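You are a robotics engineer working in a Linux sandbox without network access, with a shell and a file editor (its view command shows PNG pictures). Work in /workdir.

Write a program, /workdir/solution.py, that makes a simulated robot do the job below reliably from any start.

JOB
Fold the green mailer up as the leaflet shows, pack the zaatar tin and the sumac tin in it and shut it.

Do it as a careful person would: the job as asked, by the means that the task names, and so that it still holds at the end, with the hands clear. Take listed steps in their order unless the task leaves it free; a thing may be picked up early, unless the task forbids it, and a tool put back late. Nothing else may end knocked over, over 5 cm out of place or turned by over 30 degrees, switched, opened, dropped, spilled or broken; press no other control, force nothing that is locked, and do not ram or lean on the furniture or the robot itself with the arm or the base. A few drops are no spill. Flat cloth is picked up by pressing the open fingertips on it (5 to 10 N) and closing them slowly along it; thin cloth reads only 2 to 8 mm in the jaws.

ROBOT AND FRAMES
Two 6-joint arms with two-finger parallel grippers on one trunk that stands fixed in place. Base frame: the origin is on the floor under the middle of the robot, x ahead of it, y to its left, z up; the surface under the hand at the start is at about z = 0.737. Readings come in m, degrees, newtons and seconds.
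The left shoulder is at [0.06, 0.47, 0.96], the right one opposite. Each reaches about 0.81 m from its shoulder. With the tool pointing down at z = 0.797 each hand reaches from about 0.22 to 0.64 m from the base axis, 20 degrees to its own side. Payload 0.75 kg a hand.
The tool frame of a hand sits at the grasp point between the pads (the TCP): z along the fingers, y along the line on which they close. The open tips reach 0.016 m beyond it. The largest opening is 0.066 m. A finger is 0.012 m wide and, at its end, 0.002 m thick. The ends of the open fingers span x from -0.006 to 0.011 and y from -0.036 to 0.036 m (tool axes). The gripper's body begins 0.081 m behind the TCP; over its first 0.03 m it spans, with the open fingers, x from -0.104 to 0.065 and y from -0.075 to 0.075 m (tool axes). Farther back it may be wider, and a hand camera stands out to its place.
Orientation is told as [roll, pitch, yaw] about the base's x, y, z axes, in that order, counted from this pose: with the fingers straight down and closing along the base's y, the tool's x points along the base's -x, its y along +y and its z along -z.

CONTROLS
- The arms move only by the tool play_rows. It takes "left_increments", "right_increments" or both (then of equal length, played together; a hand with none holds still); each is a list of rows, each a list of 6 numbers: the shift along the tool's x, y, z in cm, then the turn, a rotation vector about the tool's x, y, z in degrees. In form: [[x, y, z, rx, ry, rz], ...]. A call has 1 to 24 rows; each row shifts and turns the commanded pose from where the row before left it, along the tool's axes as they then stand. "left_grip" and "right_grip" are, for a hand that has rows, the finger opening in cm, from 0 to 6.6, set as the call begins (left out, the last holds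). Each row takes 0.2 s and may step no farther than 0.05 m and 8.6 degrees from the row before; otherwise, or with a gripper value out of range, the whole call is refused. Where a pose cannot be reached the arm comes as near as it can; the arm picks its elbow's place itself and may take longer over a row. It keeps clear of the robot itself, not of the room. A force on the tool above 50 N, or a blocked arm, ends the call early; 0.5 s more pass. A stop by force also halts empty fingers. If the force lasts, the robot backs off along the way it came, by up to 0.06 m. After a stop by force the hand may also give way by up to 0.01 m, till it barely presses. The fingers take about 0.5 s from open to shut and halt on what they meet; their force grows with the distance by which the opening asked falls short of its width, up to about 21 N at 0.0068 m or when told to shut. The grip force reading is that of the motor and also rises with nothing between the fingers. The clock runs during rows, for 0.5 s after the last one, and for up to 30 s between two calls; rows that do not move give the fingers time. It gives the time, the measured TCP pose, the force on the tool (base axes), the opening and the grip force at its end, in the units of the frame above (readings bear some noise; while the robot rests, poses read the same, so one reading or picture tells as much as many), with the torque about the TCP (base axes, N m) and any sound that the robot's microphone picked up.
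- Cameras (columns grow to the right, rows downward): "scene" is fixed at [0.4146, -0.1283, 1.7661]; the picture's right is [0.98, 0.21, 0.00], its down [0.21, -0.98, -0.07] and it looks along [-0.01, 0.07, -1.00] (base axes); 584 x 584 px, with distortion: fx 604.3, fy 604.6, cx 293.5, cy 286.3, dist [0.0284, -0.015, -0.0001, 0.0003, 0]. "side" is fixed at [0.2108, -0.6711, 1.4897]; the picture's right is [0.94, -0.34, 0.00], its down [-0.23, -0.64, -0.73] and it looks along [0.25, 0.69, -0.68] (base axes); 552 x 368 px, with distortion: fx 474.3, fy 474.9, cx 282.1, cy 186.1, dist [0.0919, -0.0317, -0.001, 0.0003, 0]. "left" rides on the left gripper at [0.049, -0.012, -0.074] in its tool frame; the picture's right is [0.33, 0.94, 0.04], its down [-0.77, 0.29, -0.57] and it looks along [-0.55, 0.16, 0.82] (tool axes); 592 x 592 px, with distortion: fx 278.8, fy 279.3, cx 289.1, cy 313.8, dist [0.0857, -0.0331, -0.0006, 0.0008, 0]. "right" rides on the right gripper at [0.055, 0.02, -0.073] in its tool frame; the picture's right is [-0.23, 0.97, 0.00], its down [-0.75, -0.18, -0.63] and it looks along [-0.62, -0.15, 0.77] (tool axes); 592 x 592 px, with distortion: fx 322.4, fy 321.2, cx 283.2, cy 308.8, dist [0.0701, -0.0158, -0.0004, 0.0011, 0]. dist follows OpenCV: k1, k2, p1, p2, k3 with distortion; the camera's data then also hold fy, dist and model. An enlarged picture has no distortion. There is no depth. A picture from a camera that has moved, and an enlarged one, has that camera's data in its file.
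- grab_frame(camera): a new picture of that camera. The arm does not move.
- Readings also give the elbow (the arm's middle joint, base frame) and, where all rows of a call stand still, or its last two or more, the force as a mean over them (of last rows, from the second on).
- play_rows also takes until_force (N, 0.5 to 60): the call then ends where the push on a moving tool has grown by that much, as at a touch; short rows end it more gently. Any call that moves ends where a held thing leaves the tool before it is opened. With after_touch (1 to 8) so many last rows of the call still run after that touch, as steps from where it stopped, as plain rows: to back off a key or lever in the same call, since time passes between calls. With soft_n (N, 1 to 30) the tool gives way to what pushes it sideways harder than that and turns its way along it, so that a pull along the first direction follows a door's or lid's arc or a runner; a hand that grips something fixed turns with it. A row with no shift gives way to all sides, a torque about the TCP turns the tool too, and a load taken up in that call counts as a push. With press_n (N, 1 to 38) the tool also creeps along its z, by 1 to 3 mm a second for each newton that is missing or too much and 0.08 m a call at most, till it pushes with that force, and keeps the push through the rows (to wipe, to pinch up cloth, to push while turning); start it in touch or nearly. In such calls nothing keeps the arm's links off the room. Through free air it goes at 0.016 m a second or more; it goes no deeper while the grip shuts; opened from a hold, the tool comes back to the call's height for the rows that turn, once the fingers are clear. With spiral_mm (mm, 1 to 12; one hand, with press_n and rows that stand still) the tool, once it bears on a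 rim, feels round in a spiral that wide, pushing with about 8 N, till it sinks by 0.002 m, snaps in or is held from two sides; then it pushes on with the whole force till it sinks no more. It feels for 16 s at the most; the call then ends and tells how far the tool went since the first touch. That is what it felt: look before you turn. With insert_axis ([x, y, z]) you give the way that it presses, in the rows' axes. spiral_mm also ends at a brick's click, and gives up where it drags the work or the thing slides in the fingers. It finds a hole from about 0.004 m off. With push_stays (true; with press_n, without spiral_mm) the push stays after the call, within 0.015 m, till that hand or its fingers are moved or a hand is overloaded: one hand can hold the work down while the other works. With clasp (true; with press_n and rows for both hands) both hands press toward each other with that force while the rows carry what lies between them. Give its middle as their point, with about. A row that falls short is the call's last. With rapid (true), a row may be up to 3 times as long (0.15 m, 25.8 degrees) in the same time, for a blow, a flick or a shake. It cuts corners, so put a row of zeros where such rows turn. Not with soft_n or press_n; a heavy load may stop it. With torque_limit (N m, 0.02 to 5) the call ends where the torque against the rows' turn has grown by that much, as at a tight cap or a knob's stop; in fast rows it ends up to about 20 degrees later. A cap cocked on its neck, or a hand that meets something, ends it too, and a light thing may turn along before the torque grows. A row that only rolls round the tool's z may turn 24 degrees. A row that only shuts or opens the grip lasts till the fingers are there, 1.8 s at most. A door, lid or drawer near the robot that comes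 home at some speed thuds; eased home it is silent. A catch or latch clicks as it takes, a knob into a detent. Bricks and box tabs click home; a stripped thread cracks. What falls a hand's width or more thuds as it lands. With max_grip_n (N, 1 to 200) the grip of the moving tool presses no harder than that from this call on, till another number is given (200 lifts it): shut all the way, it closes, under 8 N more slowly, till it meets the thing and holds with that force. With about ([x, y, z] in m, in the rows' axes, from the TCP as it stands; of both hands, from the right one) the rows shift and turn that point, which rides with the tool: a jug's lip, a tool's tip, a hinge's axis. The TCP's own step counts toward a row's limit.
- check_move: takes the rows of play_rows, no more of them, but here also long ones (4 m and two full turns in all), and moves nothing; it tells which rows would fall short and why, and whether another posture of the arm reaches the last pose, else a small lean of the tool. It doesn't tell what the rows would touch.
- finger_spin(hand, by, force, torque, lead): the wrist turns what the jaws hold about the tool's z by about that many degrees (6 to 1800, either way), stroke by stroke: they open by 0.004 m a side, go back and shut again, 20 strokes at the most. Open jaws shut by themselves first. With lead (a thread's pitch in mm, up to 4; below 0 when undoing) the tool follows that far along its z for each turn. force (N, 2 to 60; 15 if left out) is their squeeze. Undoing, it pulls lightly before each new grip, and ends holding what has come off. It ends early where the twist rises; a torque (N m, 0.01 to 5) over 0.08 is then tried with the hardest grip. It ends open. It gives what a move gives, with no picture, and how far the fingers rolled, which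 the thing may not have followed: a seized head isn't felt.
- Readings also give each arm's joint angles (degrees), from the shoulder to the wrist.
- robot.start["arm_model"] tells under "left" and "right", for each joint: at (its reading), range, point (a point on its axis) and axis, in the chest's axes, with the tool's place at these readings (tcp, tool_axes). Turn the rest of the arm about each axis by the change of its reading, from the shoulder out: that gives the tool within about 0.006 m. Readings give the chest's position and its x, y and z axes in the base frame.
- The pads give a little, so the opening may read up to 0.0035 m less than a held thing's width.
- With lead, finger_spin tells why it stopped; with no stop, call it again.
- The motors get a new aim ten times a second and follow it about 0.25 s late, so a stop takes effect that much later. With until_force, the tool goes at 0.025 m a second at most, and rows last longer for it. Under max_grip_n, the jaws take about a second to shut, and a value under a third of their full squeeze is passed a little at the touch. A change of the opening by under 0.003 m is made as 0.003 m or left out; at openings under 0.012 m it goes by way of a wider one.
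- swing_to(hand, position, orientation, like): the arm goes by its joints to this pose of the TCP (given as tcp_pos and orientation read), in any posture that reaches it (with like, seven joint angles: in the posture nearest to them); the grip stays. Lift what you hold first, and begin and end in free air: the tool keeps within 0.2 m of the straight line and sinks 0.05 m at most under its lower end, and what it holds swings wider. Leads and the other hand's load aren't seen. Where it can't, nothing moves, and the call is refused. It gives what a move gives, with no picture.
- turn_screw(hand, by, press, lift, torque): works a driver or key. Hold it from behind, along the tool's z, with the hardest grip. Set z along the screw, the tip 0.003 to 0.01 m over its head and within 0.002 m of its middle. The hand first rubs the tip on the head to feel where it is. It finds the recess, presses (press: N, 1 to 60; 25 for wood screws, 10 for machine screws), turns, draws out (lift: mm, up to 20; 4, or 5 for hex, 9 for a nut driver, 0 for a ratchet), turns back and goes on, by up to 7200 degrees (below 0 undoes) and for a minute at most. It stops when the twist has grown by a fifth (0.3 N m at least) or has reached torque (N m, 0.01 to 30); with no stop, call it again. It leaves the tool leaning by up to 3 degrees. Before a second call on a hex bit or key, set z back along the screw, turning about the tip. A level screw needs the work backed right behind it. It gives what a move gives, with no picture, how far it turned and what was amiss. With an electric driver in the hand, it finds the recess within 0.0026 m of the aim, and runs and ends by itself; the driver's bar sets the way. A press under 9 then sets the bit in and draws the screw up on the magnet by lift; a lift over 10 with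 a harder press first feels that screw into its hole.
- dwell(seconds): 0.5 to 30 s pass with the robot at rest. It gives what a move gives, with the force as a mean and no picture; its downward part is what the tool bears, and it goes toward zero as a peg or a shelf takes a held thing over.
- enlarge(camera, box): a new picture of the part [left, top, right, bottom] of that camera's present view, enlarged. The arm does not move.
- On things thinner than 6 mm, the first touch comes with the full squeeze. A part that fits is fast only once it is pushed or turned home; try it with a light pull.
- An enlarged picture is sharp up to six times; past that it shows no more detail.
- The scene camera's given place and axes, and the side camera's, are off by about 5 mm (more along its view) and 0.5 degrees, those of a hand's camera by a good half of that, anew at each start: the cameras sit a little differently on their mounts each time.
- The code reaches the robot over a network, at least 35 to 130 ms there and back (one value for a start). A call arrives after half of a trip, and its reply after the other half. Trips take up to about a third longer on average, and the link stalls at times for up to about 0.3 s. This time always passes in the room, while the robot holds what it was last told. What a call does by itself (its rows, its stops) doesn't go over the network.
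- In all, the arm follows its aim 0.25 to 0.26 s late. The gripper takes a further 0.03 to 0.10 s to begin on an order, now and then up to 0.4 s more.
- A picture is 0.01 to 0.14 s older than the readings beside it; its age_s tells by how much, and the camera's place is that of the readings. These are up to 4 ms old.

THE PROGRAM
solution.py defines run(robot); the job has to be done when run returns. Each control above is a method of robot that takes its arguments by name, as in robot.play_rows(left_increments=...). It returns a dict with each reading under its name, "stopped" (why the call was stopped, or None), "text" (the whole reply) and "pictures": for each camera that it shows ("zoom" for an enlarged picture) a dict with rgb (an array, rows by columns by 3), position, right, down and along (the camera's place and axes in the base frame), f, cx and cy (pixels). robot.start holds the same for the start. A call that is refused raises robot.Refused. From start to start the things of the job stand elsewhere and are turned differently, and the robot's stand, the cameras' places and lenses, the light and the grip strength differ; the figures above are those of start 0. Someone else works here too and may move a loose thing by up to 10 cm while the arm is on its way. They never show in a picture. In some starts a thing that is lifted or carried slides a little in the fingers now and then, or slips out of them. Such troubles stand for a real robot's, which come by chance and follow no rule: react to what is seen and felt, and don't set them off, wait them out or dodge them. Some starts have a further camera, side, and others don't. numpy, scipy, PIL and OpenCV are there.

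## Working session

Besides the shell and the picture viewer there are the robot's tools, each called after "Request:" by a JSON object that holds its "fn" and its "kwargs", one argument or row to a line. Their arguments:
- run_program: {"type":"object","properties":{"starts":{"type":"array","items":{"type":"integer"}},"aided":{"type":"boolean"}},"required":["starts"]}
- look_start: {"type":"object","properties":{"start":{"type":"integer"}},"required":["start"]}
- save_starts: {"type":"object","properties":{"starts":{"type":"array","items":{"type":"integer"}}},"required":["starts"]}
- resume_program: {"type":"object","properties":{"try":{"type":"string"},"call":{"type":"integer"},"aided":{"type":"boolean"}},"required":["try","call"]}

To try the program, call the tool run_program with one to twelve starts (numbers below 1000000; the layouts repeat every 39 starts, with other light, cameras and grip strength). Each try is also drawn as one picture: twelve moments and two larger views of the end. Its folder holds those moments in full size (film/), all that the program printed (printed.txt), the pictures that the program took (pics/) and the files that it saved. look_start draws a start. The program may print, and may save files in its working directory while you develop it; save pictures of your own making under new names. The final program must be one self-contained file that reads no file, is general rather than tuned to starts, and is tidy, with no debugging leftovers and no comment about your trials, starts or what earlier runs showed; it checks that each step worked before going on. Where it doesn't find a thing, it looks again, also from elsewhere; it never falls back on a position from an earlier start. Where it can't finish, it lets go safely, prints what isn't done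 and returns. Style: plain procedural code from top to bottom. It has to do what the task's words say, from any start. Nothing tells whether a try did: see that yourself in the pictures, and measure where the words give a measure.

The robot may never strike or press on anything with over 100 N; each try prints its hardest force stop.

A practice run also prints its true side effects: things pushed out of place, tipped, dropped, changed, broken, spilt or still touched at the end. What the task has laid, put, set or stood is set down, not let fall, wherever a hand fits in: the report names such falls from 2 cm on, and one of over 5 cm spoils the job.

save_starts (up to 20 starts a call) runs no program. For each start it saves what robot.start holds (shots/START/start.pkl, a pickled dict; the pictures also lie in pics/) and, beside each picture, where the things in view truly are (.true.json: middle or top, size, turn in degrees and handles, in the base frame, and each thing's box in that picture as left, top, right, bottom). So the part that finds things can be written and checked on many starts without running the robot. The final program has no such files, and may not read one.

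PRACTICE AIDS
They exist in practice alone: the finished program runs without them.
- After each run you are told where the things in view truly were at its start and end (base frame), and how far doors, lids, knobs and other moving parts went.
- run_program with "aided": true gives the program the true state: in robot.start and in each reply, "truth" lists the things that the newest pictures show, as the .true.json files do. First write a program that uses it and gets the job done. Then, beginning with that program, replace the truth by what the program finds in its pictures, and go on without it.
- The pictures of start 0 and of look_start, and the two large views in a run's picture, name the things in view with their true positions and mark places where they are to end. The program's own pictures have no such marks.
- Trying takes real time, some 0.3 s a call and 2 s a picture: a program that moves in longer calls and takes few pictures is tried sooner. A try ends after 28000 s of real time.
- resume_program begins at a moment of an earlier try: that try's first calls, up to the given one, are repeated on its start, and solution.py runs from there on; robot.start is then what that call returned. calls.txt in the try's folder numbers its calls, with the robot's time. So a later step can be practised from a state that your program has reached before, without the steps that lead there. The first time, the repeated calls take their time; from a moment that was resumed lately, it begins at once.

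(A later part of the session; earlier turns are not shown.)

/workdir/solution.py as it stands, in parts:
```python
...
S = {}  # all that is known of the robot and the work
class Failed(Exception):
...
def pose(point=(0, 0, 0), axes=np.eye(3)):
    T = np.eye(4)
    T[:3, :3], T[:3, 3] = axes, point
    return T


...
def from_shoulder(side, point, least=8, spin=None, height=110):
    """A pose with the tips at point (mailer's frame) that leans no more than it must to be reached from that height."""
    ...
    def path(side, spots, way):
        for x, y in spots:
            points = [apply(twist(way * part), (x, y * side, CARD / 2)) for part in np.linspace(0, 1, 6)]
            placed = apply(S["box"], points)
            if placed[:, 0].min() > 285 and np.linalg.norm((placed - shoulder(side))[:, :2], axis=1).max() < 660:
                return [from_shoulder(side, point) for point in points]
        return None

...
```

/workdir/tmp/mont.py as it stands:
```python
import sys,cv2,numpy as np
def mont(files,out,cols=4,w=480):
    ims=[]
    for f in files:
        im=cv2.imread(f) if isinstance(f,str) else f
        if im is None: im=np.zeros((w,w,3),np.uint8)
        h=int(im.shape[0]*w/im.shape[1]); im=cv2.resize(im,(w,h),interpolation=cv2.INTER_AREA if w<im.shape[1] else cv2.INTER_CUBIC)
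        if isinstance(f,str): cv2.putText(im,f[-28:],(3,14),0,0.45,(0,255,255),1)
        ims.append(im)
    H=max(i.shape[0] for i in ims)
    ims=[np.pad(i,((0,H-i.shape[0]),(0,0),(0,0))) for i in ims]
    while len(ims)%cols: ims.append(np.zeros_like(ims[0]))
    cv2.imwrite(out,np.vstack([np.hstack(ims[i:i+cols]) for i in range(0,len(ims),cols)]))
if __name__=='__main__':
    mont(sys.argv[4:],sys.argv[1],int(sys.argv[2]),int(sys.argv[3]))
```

```bash
cd /workdir && cat src/f_shut.py src/g_main.py
```

```text
# ---------------------------------------------------------------- packing and shutting

def carry(side, goal):
    """The hand that holds the mailer slides it to goal (base frame)."""
    way = difference(S["box"], goal)
    move({side: [twist(way * part) @ aimed(side) for part in np.linspace(0, 1, 5)]}, 12, force={side: (0, 0, -2)})
    S["box"] = goal


def grasping(top, turn=0):
    """The left hand round a tin whose top is there (mailer's frame)."""
    return level((*top, turn)) @ tool((2, 0, -17), 15, 180, 180)


def take_tin(name):
    """Grips a tin where its neighbour and the trunk leave room. Gives the hand's pose."""
    top, other = (apply(np.linalg.inv(S["box"]), S["tins"][which]) for which in (name, TINS[name == TINS[0]]))

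    def ease(turn):
        T = grasping(top, turn)
        fingers = apply(T, [(x, y, -12) for x in (-10, 10) for y in (-40, 40)])
        room = min(np.linalg.norm((fingers - other)[:, :2], axis=1).min() - 29, 20)
        return room - abs(turn - 60) / 20 - 100 * (not all(in_reach(1, S["box"] @ shifted(T, z=z)) for z in (0, 70)))

    turn = max(range(0, 281, 10), key=ease)
    work(1, [shifted(grasping(top, turn), z=z) for z in (70, 45)], 35, 66, rest=2)
    seen = ring_middle(hand_picture(1), S["tins"][name])
    log('tin', name, turn, None if seen is None else seen - S["tins"][name])  # DEV
    check(seen is not None and np.linalg.norm(seen - S["tins"][name]) < 8, f"the {name} tin has been moved")
    pick = grasping(apply(np.linalg.inv(S["box"]), seen), turn)
    work(1, [shifted(pick, z=38), shifted(pick, z=26)], 6)
    show('above', [1])  # DEV
    pick = shifted(pick, *0.7 * (aimed(1) - here(1))[:2, 3])
    work(1, shifted(pick, z=6), 6)
    show('at', [1])  # DEV
    check(here(1)[2, 3] < pick[2, 3] + 12, f"a finger has come down on the {name} tin")
    work(1, pick, 6)
    work(1, pick, grip=0, rest=4)
    show(('grip', opening(1)), [1])  # DEV
    check(opening(1) > 42, f"the fingers missed the {name} tin")
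    return pick


def set_tin_down(place):
    work(1, shifted(place, z=8), 6, rest=0)
    down = touch_down({1: shifted(place, z=2)}, 8)[1]
    show(('down', opening(1)), [1])  # DEV
    check(opening(1) > 42, "the tin slipped out of the fingers")
    work(1, down, grip=min(66, opening(1) + 9), rest=3)
    work(1, [back_off(down, 25), back_off(down, 110)], 12, rest=0)


def pack_tin(name):
    """Takes a tin from where it stands, carries it low and sets it down in the mailer's free half."""
    other = S["tins"][TINS[name == TINS[0]]]
    taken = apply(np.linalg.inv(S["box"]), other)[1] if in_mailer(other) else 33
    top = np.array([6, np.clip(taken - np.copysign(70, taken), -48, 48), CARD / 2 + TIN])
    pick, place = take_tin(name), grasping(top)
    beside = shifted(place, -25, 150 - top[1])
    try:
        work(1, [shifted(pick, z=40), shifted(beside, z=45)], 20, rest=0)
        check(opening(1) > 42, "the tin slipped out of the fingers")
        work(1, [shifted(beside, 0, -10, 74), shifted(place, -20, 40 - top[1], 74), shifted(place, -4, 0, 30)], 20)
    except Failed:
        if opening(1) > 42:
            work(1, [shifted(here(1), z=30), shifted(pick, z=75), shifted(pick, z=30)], 20)
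            set_tin_down(pick)
        raise
    show(('over', opening(1)), [1])  # DEV
    set_tin_down(place)
    S["tins"][name] = apply(S["box"], top)


def fold_wings():
    """Both hands fold the wings in, and lower the lid till the side walls keep them.

    The right hand keeps its wing pinched and carries the lid; the left one makes room and only leans a pad on its wing.
    """
    name, angles = ("wing", 1), dict(S["angles"])

    def at(side, wing, lid=angles["lid"], rise=None, gap=CARD):
        hinge, slant = crease(name, {**angles, "lid": lid}), -62 if side > 0 else -78
        return mirrored(pad(hinge, wing, (28, -82, -CARD / 2), rise or wing, slant, gap) @ pose((6, 0, 0)), side)

    def leaning(lid):
        return shifted(at(1, 98, rise=42, gap=22), *(at(1, 98, lid) - at(1, 98))[:3, 3])

    start = {side: angles["wing", side] for side in HAND}
    for distances, step, grip, rest in (((90, 35), 35, 24, 0), ((0,), 8, 24, 1), ((0,), 8, 0, 4)):
        move({side: [back_off(at(side, start[side]), d) for d in distances] for side in HAND},
             step, dict.fromkeys(HAND, grip), rest=rest)
    zshow(('pinch', opening(1), opening(-1)), 0)  # DEV
    for left, right in ((45, 35), (102, 35), (58, 58), (46, 98)):
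        goal = {1: left, -1: right}
        move({side: [at(side, a) for a in np.linspace(start[side], goal[side], 7)[1:]] for side in HAND},
             force=dict.fromkeys(HAND, (0, 0, -4)), rest=0)
        start = goal
    zshow((left, right), 0)  # DEV
    move({1: leaning(angles["lid"]), -1: at(-1, 98)}, 6, {1: 22}, {1: (0, -3, -1), -1: (0, 0, -8)})
    zshow('fork', 0)  # DEV
    lids = np.linspace(angles["lid"], 36, 9)
    move({1: [leaning(lid) for lid in lids], -1: [at(-1, 98, lid) for lid in lids]}, 6, force={1: (0, -3, -1), -1: (-1, 0, -9)})
    zshow(36, 0)  # DEV
    work(1, [shifted(leaning(36), y=8), shifted(back_off(leaning(36), 20), y=25), shifted(on_lid(50), 0, 110, 40)], 15, rest=0)
    last = at(-1, 90, 50)
    move({-1: [at(-1, 92, 43), last]}, 6, force={-1: (0, 0, -6)}, rest=0)
    work(1, [shifted(on_lid(50), 10, 0, 30), on_lid(48)], 15, 0, rest=0)
    work(1, on_lid(50), force=(-1, 0, -4))
    move({-1: last}, grip={-1: 16}, rest=2)
    zshow('open', 0)  # DEV
    move({-1: [back_off(last, 26), shifted(back_off(last, 26), y=-45), shifted(last, 0, -100, 60)]}, 12, rest=0)
    work(1, [on_lid(lid) for lid in (56, 62, 68)], 8, force=(0, 0, -7))
    zshow('down', 1)  # DEV
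    work(1, [on_lid(lid) for lid in (62, 56, 52)], 8, force=(0, 0, -2))


def on_lid(lid):
    return tool(apply(panel("lid", {"back": 90, "lid": lid}), (70, 35, -CARD)), 20, 90, 90)


def bend_tuck():
    """While the left hand bears on the lid, the right one takes the tuck flap by its side and twists it round its crease."""
    angles = look(-1, {"lid": 52, ("wing", 1): 88, ("wing", -1): 88}, LID_VIEWS)

    def at(tuck):
        return pinching("tuck", tuck, (32, 65), 80, -1, angles)

    def twist_through(tucks, shares):
        move({1: [on_lid(52)] * len(tucks), -1: [mirrored(at(tuck), -1) for tuck in tucks]},
             force={1: [(0, 0, -2 - 4 * share) for share in shares], -1: [(0, 0, 4 * share) for share in shares]})

    work(-1, [back_off(at(angles["tuck"]), distance) for distance in (80, 30)], 35, 26, rest=0)
    pinch(-1, at(angles["tuck"]))
    twist_through(np.linspace(angles["tuck"], 104, 12), np.minimum(np.arange(12) / 2, 1))
    zshow('twisted', 0)  # DEV
    twist_through(np.linspace(104, 52, 6), np.linspace(1, 0, 6))
    work(-1, at(52), grip=16, rest=2)
    work(-1, [back_off(at(52), 30), shifted(back_off(at(52), 70), z=50)], 15, rest=0)


def press_lid():
    """The left fingertips press the lid so low that the wings' friction keeps it half shut, and leave it."""
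    work(1, [on_lid(lid) for lid in (58, 64, 70, 76)], 8, force=(0, 0, -8))
    zshow('deep', 1)  # DEV
    work(1, [on_lid(lid) for lid in (70, 64, 58, 52)], 8, force=(0, 0, -2), rest=0)
    work(1, [shifted(on_lid(52), 5, 0, 20), shifted(on_lid(52), 20, 80, 60)], 15, rest=0)


def shut_lid():
    """The right hand backs the mailer. One left finger leads the tuck flap inside the front wall, the other presses the lid."""
    angles, gap = dict(S["angles"]), 45
    backing = tool((63, 16, 46), 56, 68, -112)

    def astride(lid, tuck):
        return pad(crease("tuck", {**angles, "lid": lid}), tuck, (34, -6, -CARD / 2), -33, 14, -gap)

    def follow(path, newtons, down):
        push = np.array([(-cos(lid + tuck), 0, -sin(lid + tuck)) for lid, tuck in path]) * np.reshape(newtons, (-1, 1))
        move({1: [astride(*both) for both in path], -1: [mirrored(backing, -1)] * len(path)}, 4,
             force={1: push - (0, 0, down), -1: push * (-0.8, 0, 0)})

    start, bent = (angles["lid"], angles["tuck"]), (55, 120)
    work(-1, [shifted(backing, 10, 60, 90), shifted(backing, 10, 0, 30)], 35, 0, rest=0)
    work(-1, [shifted(backing, 10), backing], 8)
    work(1, [shifted(astride(*start), 0, 60, 50), shifted(astride(*start), z=20)], 35, gap, rest=0)
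    zshow('backed', 0)  # DEV
    follow(np.linspace(start, bent, 12), np.minimum(np.arange(12) * 0.7, 5), 0)
    zshow('bent', 0)  # DEV
    follow(np.linspace(bent, (72, 114), 4)[1:], 4, 6)
    zshow('low', 0)  # DEV
    follow([(72, 114)], 4, 6 + np.clip((here(1) - aimed(1))[2, 3], 0, 8))
    zshow('in', 0)  # DEV

    def pressing(lid):
        point = apply(panel("lid", {**angles, "lid": lid}), (80, -6, -CARD / 2))
        return pad(pose(point), 0, (0, 0, 0), np.interp(lid, (72, 78, 90), (118, 92, 84)), 14, gap)

    move({1: [pressing(lid) for lid in (74, 78, 84, 90)], -1: [mirrored(backing, -1)] * 4}, 3, force={1: (0, 0, -8)})
    work(1, pressing(90), force=(0, 0, -18))
    zshow('home', 1)  # DEV
    work(-1, [shifted(backing, 10), shifted(backing, 10, 0, 30), shifted(backing, 10, 90, 80)], 20, rest=0)
    lift_off([1], 100)


# ---------------------------------------------------------------- the job, step by step

def lift_panel(side, name, rest, push, *how):
    """Prises a panel up, harder each time, till its edge stays off the table; rest holds the angles to be expected then."""
    for more in (0, 1, 2, 0, 2):
        if as_left(side)[name] < 0.55 * rest[name]:
            prise_up(side, name, push + more, *how)
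            look(side, rest)
    check(as_left(side)[name] >= 0.55 * rest[name], "the card does not come off the table")


def slide_blank(x, tolerance):
    """Brings the blank that far ahead; far to the right it is turned a little, which suits the right wrist."""
    goal = level((x, *S["box"][1:3, 3], -2 - S["box"][1, 3] / 17))
    for _ in range(3):
        if not close_to(goal, tolerance, 5):
            drag_blank(goal)
            look(1), look(-1)
    check(close_to(goal, tolerance, 5), "the blank does not slide to its place")


def lift_back_wall():
    slide_blank(305, 20)
    hold_down(1, tool((-30, 65, 4), 28, 90, -90), 30)
    look(-1)
    lift_panel(-1, "back", {"back": 12}, 8, 1.5, (158, 98), {"back": 44}, 22, 30, 1, 22, (80, 90))
    work(-1, push_over(-1, "back", (158, 98), 22, 40, 1, 10, (75, 92), 88, 9, 2), 20)
    check(look(-1, {"back": 36})["back"] > 25, "the back wall fell back")
    lift_off([1], 110)


def crease_back_wall():
    slide_blank(394, 12)
    hold_down(1, tool((-5, 180, 4), 28, 90, -90), 30, 60)
    work(-1, push_over(-1, "back", (158, 98), 25, 40, 1, 10, (80, 92), 142, 20, 2), 20)
    check(look(-1, {"back": 68})["back"] > 55, "the back wall fell back")
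    lift_off([1], 110)


def raise_front_wall():
    """Ends with the right hand holding the wall upright."""
    if S["angles"]["front"] > 36:
        return hold_front(-1)
    ear, over = ("front ear", 1), tool((-30, 150, 120), 27, 90, 90)
    work(1, over, 40)
    hold_down(1, tool((-9, 35, 4), 27, 90, 90), 32, 44)
    if look(-1)["front"] < 13:
        lift_panel(-1, ear, {ear: 20}, 6, 2, (55, 21), {ear: 45}, 0, 50, 1, 0, (84, 102))
        lift_by_ear(-1, 8, 1)
        check(look(-1, {"front": 21, ear: 32})["front"] >= 13, "the front wall fell back")
    push_over(-1, "front", (55, -47), -16, 44, 1, 0, (82, 90), 86, 12, 5)
    upright = pinching("front", 90, (25, -52), -20, 1, {})
    pinch(-1, upright)
    work(-1, upright, force=(0, 0, -20))
    S["angles"]["front"] = 90
    lift_off([1], 110)
    work(1, over, 40)


def keep_front(side):
    """Sees to it that this hand holds the front wall, and has the other one look."""
    if opening(side) >= 7:
        hold_front(side, 25 + 5 * bool(S["locked"]))
    look(-side)


def fold_ears(side):
    if S["angles"]["back"] < 57 and S["angles"]["back ear", side] < 24:
        keep_front(1)
        work(-1, push_over(-1, "back", (158, 98), 25, 40, 1, 10, (80, 92), 96, 20, 1), 20)
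        check(look(-1, {"back": 65})["back"] > 45, "the back wall fell back")
    keep_front(-side)
    for wall, goal, rest, posture in (("back", 75, 35, (46, 108, -85)), ("back", 172, 88, (26, 150, -152)),
                                      ("front", 168, 90, (21, 90, -160))):
        ear = (wall + " ear", 1)
        for _ in range(2):
            if as_left(side)[ear] < rest - 11:
                sweep_ear(side, wall, goal, posture)
                look(side, {ear: rest, "back": S["angles"]["back"]})
        check(as_left(side)[ear] >= rest - 15, f"the {wall} ear does not stay folded")


def lift_side_wall(side):
    outer, top, inner = SIDE_WALL
    keep_front(-side)
    if as_left(side)[outer] < 30:
        lift_panel(side, inner, {top: 4, inner: 17}, 8, 3, (53.1, 16), {top: 24, inner: 34}, 0, 60, -1, 0, (84, 96))
        raise_side(side)
        check(look(side, {outer: 46, top: 7, inner: 36}, VIEWS[::-1])[outer] >= 30, "the side wall fell back")


def lock_side_wall(side):
    outer, top, inner = SIDE_WALL
    if S["locked"]:
        keep_front(-side)
    else:
        hold_front(side, 33, 12)
        look(-side)
        hold_ears(-side)
        let_go(side)
        angles = look(side, {"front": 90, "back": 87})
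        check(min(angles["front"], angles["back"]) > 76, "the walls are not held upright")
    if as_left(side)[top] < 30:
        iron_top(side)
        look(side, {outer: 50, top: 46, inner: 45}, VIEWS[::-1])
    elif not S["locked"]:
        draw_upright(-side)
    S["clicks"] = 0
    together = roll_in(side)
    rest = (90, 90, 90) if S["clicks"] else (50, 46, 64)
    check(look(side, dict(zip(SIDE_WALL, rest)), VIEWS[::-1])[outer] > 76 and together, "the tabs did not catch")
    S["locked"] += as_left(side, dict.fromkeys(WALLS))
    S["angles"].update(dict.fromkeys(S["locked"], 90))
    if opening(-side) >= 7:
        lift_off([-side], 100)
        look(-side, {("front ear", 1): 90, ("back ear", 1): 87})


def centre_box():
    keep_front(-1)
    carry(-1, level((375, 0, S["box"][2, 3], 0)))
    let_go(-1)
    look(-1)
    park(-1)


def pack(name):
    look(1)
    if not in_mailer(find_tin(name)):
        pack_tin(name)


def fold_lid():
    look(-1)
    lid = look(1)["lid"]
    if lid < 36:
        fold_wings()
    else:
        work(1, [shifted(on_lid(lid), 20, 80, 60), shifted(on_lid(lid), 10, 0, 30)], 35, 0, rest=0)
        work(1, [on_lid(lid), on_lid(52)], 8, force=(0, 0, -2))
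    bend_tuck()
    press_lid()
    for side in (-1, 1):
        angles = look(side, {"lid": 54, "tuck": 50}, LID_VIEWS)
    check(angles["lid"] > 42 and angles["tuck"] > 25, "the lid does not stay half shut")


def close_lid():
    if S["angles"]["lid"] <= 42:
        fold_lid()
    if S["angles"]["lid"] <= 80:
        shut_lid()
    angles = look(1, {"lid": 90, "tuck": 90}, LID_VIEWS)
    check(angles["lid"] > 80 and min(angles["wing", 1], angles["wing", -1]) > 70, "the lid sprang open")
    S["locked"] = list(PANELS)


def push_box_aside():
    """The open left fingers push the shut mailer to the right till the board's place is free."""
    goal = right_edge(board_home()) - 135
    if S["box"][1, 3] > goal + 15:
        path = [tool((0, y, 24), 26, 90, 90) for y in np.linspace(120, 101 + goal - S["box"][1, 3], 6)]
        park(-1)
        work(1, [shifted(path[0], y=10, z=100), shifted(path[0], z=20)], 35, 66, rest=0)
        work(1, path, 8)
        work(1, [shifted(path[-1], y=15), shifted(path[-1], y=50, z=100)], 20, rest=0)
        S["box"] = S["box"] @ pose((0, goal - S["box"][1, 3], 0))
    park(1)
    look(-1)
    check(S["box"][1, 3] < goal + 30, "the mailer does not slide aside")
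    park(-1)


def put_board_back():
    S.update(box=pose(), angles={}, tins={})
    way = np.zeros(3)
    for _ in range(4):
        ends = apply(S["board"], [(-30, 0, 0), (30, 0, 0)])
        find_board([ends + way * part for part in np.linspace(1, 0, 1 + int(np.linalg.norm(way) / 40))])
        way = (board_home() - S["board"])[:3, 3] * (1, 1, 0)
        turn = (heading(board_home()) - heading(S["board"]) + 90) % 180 - 90
        log('home',way,round(turn))  # DEV
        if np.linalg.norm(way) < 22:
            if abs(turn) < 18:
                return park(1)
            way = np.array([0, 40, 0])
        # A towed board swings into line behind the spot by which it is drawn.
        far = np.linalg.norm(way)
        slide_board(way, rot("z", np.clip(-turn / (1 - np.exp(-far / 145)), -80, 80)) @ way * 40 / far)
    raise Failed("the board does not slide back")


def withdraw():
    """Both hands let go and rise clear of the work."""
    for side in sorted(HAND, key=lambda side: -S["force"][side][2]):
        start = here(side)
        if start[2, 3] < 145 or opening(side) < 60:
            move({side: start}, grip={side: min(66, opening(side) + 12)}, rest=2)
            move({side: [shifted(back_off(start, 25), z=12), shifted(back_off(start, 45), y=20 * side, z=80)]}, 12, rest=0)


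def attempt(step, *arguments):
    """Does a step. Where it fails, the hands let go and look again, and it is begun anew."""
    for again in (True, True, False):
        try:
            return step(*arguments)
        except Failed as trouble:
            failed(step, trouble)  # DEV
            if not again:
                raise
        withdraw()
        if S["angles"]:
            names, views = (LID, LID_VIEWS + VIEWS[:1]) if step in (fold_lid, close_lid) else (WALLS, VIEWS[::-1])
            for side in HAND:
                locked = as_left(side, dict.fromkeys(S["locked"]))
                look(side, {name: as_left(side)[name] for name in names if name not in locked}, views)


STEPS = [("making room for the blank", make_room),
         ("truing the arms", calibrate),
         ("lifting the back wall", lift_back_wall),
         ("creasing the back wall", crease_back_wall),
         ("raising the front wall", raise_front_wall),
         ("folding the left ears", fold_ears, 1),
         ("folding the right ears", fold_ears, -1),
         ("raising the right side wall", lift_side_wall, -1),
         ("locking the right side wall", lock_side_wall, -1),
         ("raising the left side wall", lift_side_wall, 1),
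         ("locking the left side wall", lock_side_wall, 1),
         ("bringing the box to the middle", centre_box),
         ("packing the zaatar tin", pack, "zaatar"),
         ("packing the sumac tin", pack, "sumac"),
         ("folding the wings and the tuck flap", fold_lid),
         ("shutting the lid", close_lid),
         ("pushing the mailer off the board's place", push_box_aside),
         ("putting the board back", put_board_back)]


def run(robot):
    begin(robot)
    for done, (_, step, *arguments) in enumerate(STEPS):
        if not stage(robot, done): continue  # DEV
        try:
            attempt(step, *arguments)
        except (Failed, robot.Refused) as trouble:
            print(f"Stopped: {trouble}. Not done:", ", ".join(title for title, *_ in STEPS[done:][:2]))  # DEV [:2]
            try:
                withdraw()
            except (Failed, robot.Refused):
                print("The hands could not be taken clear.")
            return
```

```bash
cd /workdir && cat src/dev.py; cat b.sh at.sh sec.sh ed.py
```

```text
import os;os.environ.update(OMP_NUM_THREADS="1");cv2.setNumThreads(1)
import pickle
np.set_printoptions(suppress=True,precision=1,linewidth=200)
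TN={'front':'front wall','back':'back wall','lid':'lid','tuck':'tuck flap'}
for g,n in HAND.items():
    TN.update({('outer',g):n+' outer wall',('top',g):n+' wall top',('inner',g):n+' inner wall',('front ear',g):n+' front ear',('back ear',g):n+' back ear',('wing',g):n+' lid wing'})
def short(k): return k if isinstance(k,str) else k[0].replace('front ','f').replace('back ','b')+'.LR'[k[1]]
def truth(r=None): return {t['name'].replace('green mailer','').strip():t for t in (r or S['reply']).get('truth',[])}
def true_box(r=None):
    T=truth(r);m=T[''];return level((*(np.array(m['centre'])*1000),m['yaw']+90))
def show(tag,hs=(),r=None):
    T=TR;m=truth(r).get('');A=S.setdefault('true',{});ch=[]
    for k,v in TN.items():
        if v in T and abs(T[v]['now']-A.get(k,0))>0.9: ch.append(f"{short(k)}={T[v]['now']:.0f}");A[k]=T[v]['now']
    b=''
    if m:
        d=difference(S['box'],true_box(r))[[0,1,2,5]].round().astype(int).tolist()+[m['tilt']]
        if d!=S.get('lastd'): b='box'+str(d).replace(' ','')
        S['lastd']=d
    f=lambda a:str(np.round(a).astype(int).tolist()).replace(' ','')
    log(tag,*['.LR'[g]+'e'+f((here(g)-aimed(g))[:3,3])+'F'+f(S['reply'][HAND[g]+'_wrist_force']) for g in hs],b,*ch,*[l for l in S['reply']['text'].split('\n') if l and not l.startswith(('left','right','chest','t:'))])
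TR={};CNT=[0]
class Spy:
    def __init__(s,rb): s.rb=rb;s.start=rb and rb.start;s.Refused=rb and rb.Refused
    def __getattr__(s,n):
        def f(**k):
            r=getattr(s.rb,n)(**k);TR.update({k:dict(v,n=CNT[0]) for k,v in truth(r).items()} if 'truth' in r else {});CNT[0]+=n=='check_move'
            if any(w in r['text'].lower() for w in('click','sound','thud','crack')): log('SOUND',{k:v for k,v in r.items() if 'sound' in k or 'hear' in k})
            return r
        return f
def save(tag='state'):
    pickle.dump({k:v for k,v in S.items() if k not in('robot',)},open(tag+'.pkl','wb'));log('saved',tag,'t',S['reply']['t'])
def load(robot,run,tag='state'):
    import glob
    S.update(pickle.load(open(glob.glob(f'/workdir/runs/{run}*/{tag}.pkl')[0],'rb')));S['robot']=Spy(robot)
def snap(name='side',r=170):
    if name not in S['cameras']: room_picture(name)
    return room_picture(name,apply(S['box'],[(x,y,z) for x in(-r*.7,r*.7) for y in(-r,r) for z in(0,r)]))
def tangles():
    T=TR;A=dict(S['angles'])
    for k,v in TN.items():
        if v in T: A[k]=T[v]['now']
    return A
def keep(p,tag):
    n=S['nk']=S.get('nk',0)+1
    pickle.dump(dict(pics=[{k:v for k,v in q.items() if k not in('smooth','card')} for q in p],box=S['box'],angles=dict(S['angles']),tag=tag,true={k:TR[v]['now'] for k,v in TN.items() if v in TR and TR[v]['n']>CNT[0]-len(p)},hands={g:here(g) for g in HAND},gaps={g:opening(g) for g in HAND}),open(f'look{n:02d}.pkl','wb'))
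def tlook(sides,tag=''):
    """aided stand-in for look()"""
    P=[hand_picture(g) for g in sides]+[snap('scene',215)];T=TR
    if S.get('zs'): zshow('',sides[0])
    for k,v in TN.items():
        if v in T: S['angles'][k]=T[v]['now']
    if '' in T:
        tb=level((*(np.array(T['']['centre'])*1000),T['']['yaw']+90))
        if 'toff' not in S: S['toff']=S['box']@np.linalg.inv(tb)
        d=difference(S['box'],S['toff']@tb);S['box']=S['box']@level((d[0],d[1],0,d[5]))
    print('LOOK',tag,*[f'{short(k)}={v:.0f}' for k,v in S['angles'].items() if abs(v)>1.5 and abs(v-S.get('la',{}).get(k,0))>.9],'' in T and (d[[0,1,5]].round().astype(int).tolist(),T['']['tilt']));S['la']=dict(S['angles'])
    keep(P,tag)
def zshow(tag,g,cam='side'):
    hs=[g] if g else HAND
    if not S.get('zs'): return show(tag,hs)
    if not S.get('side',1): cam='scene'
    if cam not in S['cameras']: room_picture(cam)
    room_picture(cam,apply(S['box'],[(x,y*g,z) for x in(-70,70) for y in(70,210) for z in(0,130)] if S['zs']==1 else [(x,y,z) for x in(-80,80) for y in(-110,110) for z in(0,190)]))
    if S['zs']==3: S['robot'].grab_frame(camera=HAND[-g or 1])
    show(tag,hs)
def guard(f):
    import traceback
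    try: f()
    except Exception as e: print('EXC',repr(e)[:200],*[f'{t.name}:{t.lineno}' for t in traceback.extract_tb(e.__traceback__)[1:]])
def looked(before,exp,e):
    o=[]
    for k,v in S['angles'].items():
        t=TR.get(TN[k]);t=t['now'] if t and t['n']>=CNT[0]-1 else None
        bad=t is not None and abs(t-v)>3
        if k in exp or abs(v-before[1].get(k,0))>4 or bad: o.append(f'{short(k)}={v:.0f}'+(f'/{t:.0f}' if bad else '?'*(t is None)))
    d=difference(before[0],S['box'])[[0,1,5]].round().astype(int).tolist();m=TR.get('')
    if m and m['n']>=CNT[0]-1:
        tb=level((*(np.array(m['centre'])*1000),m['yaw']+90));S.setdefault('toff',S['box']@np.linalg.inv(tb));er=difference(S['box'],S['toff']@tb)[[0,1,5]]
        if abs(er).max()>2.5 or m['tilt']: o.append(f"ERR{er}t{m['tilt']}")
    log('L%d'%S['nk'],*o,*([d] if max(map(abs,d))>2 else []),round(e))
def log(*a):
    print(*a,file=open('log.txt','a'))
    if OPT.get('talk'): print(*a)
def failed(step,e):
    import traceback
    a=('FAIL t',S['reply']['t'],str(e)[:110],*[f'{t.name}:{t.lineno}' for t in traceback.extract_tb(e.__traceback__)[1:] if t.name not in('work','move','play','check')])
    print(*a);print(*a,file=open('log.txt','a'));S['angles'] and snap('side' if S.get('side',1) else 'scene')
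    S['fails']=S.get('fails',0)+1
    if OPT.get('stop') and S['fails']>=OPT['stop']: raise SystemExit
OPT={}
def stage(robot,n):
    """OPT: run (state to load), first, last, set"""
    if n==0: S['robot']=Spy(robot);S['side']='side' in robot.start.get('pictures',{})
    if n<OPT.get('first',0) or n>OPT.get('last',99): return False
    if n==OPT.get('first',0):
        if 'run' in OPT: load(robot,OPT['run'],OPT.get('tag',f's{n}'))
        S.update(zs=0,verbose=0,fails=0,fine=None);S.update(OPT.get('set',{}))
    else: save(f's{n}')
    return True
_play=play
def play(commands,grip,**o):
    """S['fine']=(function name, rows): play in pieces and show each"""
    import inspect
    n=S.get('fine')
    if not n or n[0] not in [f.function for f in inspect.stack()]: return _play(commands,grip,**o)
    k=max(map(len,commands.values()))
    if k<n[2]: return _play(commands,grip,**o),show(('p',k,here(n[3])[:3,3].round().astype(int).tolist()),[n[3]])
    for i in range(0,k,n[1]):
        _play({g:c[i:i+n[1]] for g,c in commands.items()},grip,**o)
        zshow((i,here(n[3])[:3,3].round().astype(int).tolist(),(S['command'][n[3]]-read_pose(n[3]))[:3,3].round().astype(int).tolist()),n[3])
cat src/a_arm.py src/b_box.py src/c_eye.py src/d_job.py src/e_fold.py src/f_shut.py src/g_main.py src/dev.py > solution.py; echo "OPT.update($1)" >> solution.py; [ -n "$2" ] && cat $2 >> solution.py; python -m py_compile solution.py
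# call numbers of the saved states of a run
d=$(ls -d runs/$1*); echo $d $(cat $d/printed.txt $d/log.txt 2>/dev/null | grep saved | while read a tag t v; do echo $tag=$(grep -F " $v s" $d/calls.txt | tail -1 | awk '{print $1}'); done)
# sec.sh RUN FROM TO starts...
r=$1;a=$2;b=$3;shift 3
for s in "$@"; do echo == $s; awk "/saved s$a /{p=1;next} /saved s$b /{p=0} p" runs/${r}_start$s/log.txt | grep -v '^SOUND' | sed 's/stops so far.*//' | cut -c1-${W:-150} | head -${N:-99}; done
import re
def sub(f,a,b):
    s=open(f).read();assert s.count(a)==1,(s.count(a),a);open(f,'w').write(s.replace(a,b))
def setfn(f,name,code):
    s=open(f).read();m=re.search(r'^def '+name+r'\(.*?\n\n\n',s,re.S|re.M);code=code.strip('\n');code=code+'\n\n\n' if code else ''
    open(f,'w').write(s[:m.start()]+code+s[m.end():] if m else s+code)
A,B,C,D='src/a_arm.py','src/b_box.py','src/c_eye.py','src/d_job.py'
E='src/e_fold.py'
F='src/f_shut.py'
G='src/g_main.py'
```

```bash
cd /workdir; nproc; free -g | head -2
```

```text
2
               total        used        free      shared  buff/cache   available
Mem:               3           0           3           0           0           3
```

```bash
cd /workdir && for s in 10 12 18; do echo == $s; head -30 runs/090_start$s/log.txt | cut -c1-260; cat runs/090_start$s/printed.txt | cut -c1-250; done
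```

```text
== 10
blank [ 304.1 -220.8] 3 0.83
board [368.7 149. ] -27 [205. 109.] 0.98
table [736.1 733.7 732.6 732.6] True
slid Le[-2,6,0]F[-10,3,26] box[312,-228,734,3,0]
FAIL t 59.9 the left arm does not reach make_room:968 clear_board:916 find_tin:831 look_down:805 from_shoulder:799
blank [ 307.6 -222.5] 3 0.83
FAIL t 65.3 the left arm does not reach make_room:968 clear_board:916 find_tin:831 look_down:805 from_shoulder:799
blank [ 307.6 -222.5] 3 0.83
FAIL t 70.7 the left arm does not reach make_room:968 clear_board:916 find_tin:831 look_down:805 from_shoulder:799
FAIL t 59.9 the left arm does not reach make_room:968 clear_board:916 find_tin:831 look_down:805 from_shoulder:799
FAIL t 65.3 the left arm does not reach make_room:968 clear_board:916 find_tin:831 look_down:805 from_shoulder:799
FAIL t 70.7 the left arm does not reach make_room:968 clear_board:916 find_tin:831 look_down:805 from_shoulder:799
== 12
blank [ 345.5 -217.7] -10 0.95
board [332.2 127.8] 0 [203. 103.] 1.0
table [748.3 746.5 746.5 746.4] True
slid Le[0,7,1]F[-11,6,29] box[337,-210,748,-10,0]
FAIL t 49.2 the left arm does not reach make_room:968 clear_board:916 find_tin:831 look_down:805 from_shoulder:799
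blank [ 344.1 -216.6] -10 0.94
FAIL t 54.3 the left arm does not reach make_room:968 clear_board:916 find_tin:831 look_down:805 from_shoulder:799
blank [ 344.1 -216.6] -10 0.94
FAIL t 59.5 the left arm does not reach make_room:968 clear_board:916 find_tin:831 look_down:805 from_shoulder:799
FAIL t 49.2 the left arm does not reach make_room:968 clear_board:916 find_tin:831 look_down:805 from_shoulder:799
FAIL t 54.3 the left arm does not reach make_room:968 clear_board:916 find_tin:831 look_down:805 from_shoulder:799
FAIL t 59.5 the left arm does not reach make_room:968 clear_board:916 find_tin:831 look_down:805 from_shoulder:799
== 18
blank [ 297.5 -169.5] 17 0.83
board [365.2 122.9] 15 [204. 111.] 0.81
table [743.7 742.1 741.9 741.8] True
slid Le[-6,2,-1]F[-11,2,26] box[299,-174,743,17,0]
board [359.9 301.7] 16 [202. 112.] 0.73
blank [ 297.6 -169.7] 17 0.83
STOP Le[61,82,0]F[-4,6,2] Re[8,107,1]F[2,4,1] box[20,74,0,-6,0] stops so far: 1, the hardest at 50 N stopped in row 17 (right hand): the force on the tool passed its limit at 50 N (the readings are from after the stop); the commanded pose is now the measured o
FAIL t 87.2 stopped in row 17 (right hand): the force on the tool passed its limit at 50 N (the readings are from after th make_room:974 drag_blank:957 press_and_slide:873 slide:321
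blank [293.6 -89.7] 12 0.84
board [360.3 302.4] 16 [203. 112.] 0.78
blank [293.6 -89.7] 12 0.84
slid Le[6,9,-2]F[2,-2,0] Re[5,-10,0]F[-2,-17,20] box[13,35,0,-5,0] stops so far: 1, the hardest at 50 N
blank [297.7 -49.9] 7 0.84
slid Le[-5,-1,0]F[-12,2,15] Re[5,-9,0]F[0,-15,19] box[8,1,0,-3,0] stops so far: 1, the hardest at 50 N
blank [303.6 -44.6] 4 0.84
slid Le[7,6,1]F[0,1,0] Re[5,-8,0]F[3,-13,17] box[1,-2,0,0,0] stops so far: 1, the hardest at 50 N
blank [303.8 -43. ] 4 0.85
saved s1 t 162.5
cal 0.32 20 130 {1: array([ 1.6, -0.1,  0.5, -3.1,  1.7, -0.3]), -1: array([ 0.3,  0. ,  0.2, -0.4, -0.1,  1.1])} {1: array([-0.4, -0.3,  1. , -0.1, -0. , -0. ]), -1: array([-3.4, -0.5,  1.1, -0. ,  0.2,  0.2])}
saved s2 t 238.2
FAIL t 243.8 left hand would fall short: row 9, 10 (row 9: the arm would meet the robot's body; short by 0.004 m and 1.0 de lift_back_wall:1502 hold_down:344 touch_down:292
FAIL t 251.5 left hand would fall short: row 10 (row 10: the arm would meet the robot's body; short by 0.006 m and 1.0 degr lift_back_wall:1502 hold_down:344 touch_down:292
FAIL t 87.2 stopped in row 17 (right hand): the force on the tool passed its limit at 50 N (the readings are from after th make_room:974 drag_blank:957 press_and_slide:873 slide:321
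FAIL t 243.8 left hand would fall short: row 9, 10 (row 9: the arm would meet the robot's body; short by 0.004 m and 1.0 de lift_back_wall:1502 hold_down:344 touch_down:292
FAIL t 251.5 left hand would fall short: row 10 (row 10: the arm would meet the robot's body; short by 0.006 m and 1.0 degr lift_back_wall:1502 hold_down:344 touch_down:292
```

```bash
cd /workdir && cat > tmp/r1.py <<'E'
import sys;sys.path.insert(0,'.')
exec(open('solution.py').read())
S.update(box=pose(),table=740)
for h in (70,160):
  print('h',h)
  for y in range(0,520,40):
    row=''
    for x in range(220,620,20):
        try: from_shoulder(1,np.array([x,y,740+38+30.]),0,None,h-30);row+='.'
        except Failed: row+='X'
    print(y,row)
print('slide')
for y in range(0,520,40):
    row=''
    for x in range(220,620,20):
        try: from_shoulder(1,np.array([x,y,750.]));row+='.'
        except Failed: row+='X'
    print(y,row)
E
python tmp/r1.py; ls runs/090_start10 runs/090_start10/pics; cat runs/090_start10/calls.txt | tail -30 | cut -c1-150
```

```text
h 70
0 ....................
40 ....................
80 ....................
120 ....................
160 ....................
200 ....................
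240 ....................
280 ....................
320 ....................
360 ....................
400 ....................
440 ....................
480 ....................
h 160
0 ....................
40 ....................
80 ....................
120 ....................
160 ....................
200 ....................
240 ....................
280 ....................
320 ....................
360 ....................
400 ....................
440 ....................
480 ....................
slide
0 X..................X
40 X...................
80 X...................
120 X...................
160 X...................
200 X...................
240 X...................
280 X...................
320 X...................
360 X...................
400 X...................
440 X...................
480 X...................
runs/090_start10:
calls.txt
film
film.png
log.txt
pics
printed.txt
solution.py

runs/090_start10/pics:
000_left.json
000_left.png
000_right.json
000_right.png
000_scene.json
000_scene.png
000_side.json
000_side.png
005_scene.json
005_scene.png
008_scene.json
008_scene.png
011_left.json
011_left.png
015_scene.json
015_scene.png
018_left.json
018_left.png
022_left.json
022_left.png
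090_left.json
090_left.png
093_scene.json
093_scene.png
096_left.json
096_left.png
100_scene.json
100_scene.png
103_left.json
103_left.png
64 43.6 s play_rows
65 43.7 s check_move
66 45.1 s play_rows
67 45.2 s check_move
68 46.2 s play_rows
69 46.3 s check_move
70 48.1 s play_rows
71 48.2 s check_move
72 49.0 s play_rows
73 49.1 s check_move
74 54.1 s play_rows
75 54.2 s check_move
76 55.2 s play_rows
77 55.3 s check_move
78 57.7 s play_rows
79 57.8 s check_move
80 59.9 s play_rows
81 60.0 s grab_frame
82 60.2 s check_move
83 62.5 s play_rows
84 62.5 s grab_frame
85 63.0 s check_move
86 65.3 s play_rows
87 65.4 s grab_frame
88 65.7 s check_move
89 67.9 s play_rows
90 67.9 s grab_frame
91 68.3 s check_move
92 70.7 s play_rows
93 70.8 s grab_frame
```

```bash
cd /workdir && ls runs/090_start12/pics | tr '\n' ' '; python tmp/mont.py tmp/m.png 2 500 runs/090_start10/pics/090_left.png $(ls runs/090_start12/pics/*_left.png | tail -1)
```

```text
000_left.json 000_left.png 000_right.json 000_right.png 000_scene.json 000_scene.png 000_side.json 000_side.png 005_scene.json 005_scene.png 008_scene.json 008_scene.png 011_left.json 011_left.png 015_scene.json 015_scene.png 018_left.json 018_left.png 022_left.json 022_left.png 077_left.json 077_left.png 080_scene.json 080_scene.png 083_left.json 083_left.png 087_scene.json 087_scene.png 090_left.json 090_left.png 
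```

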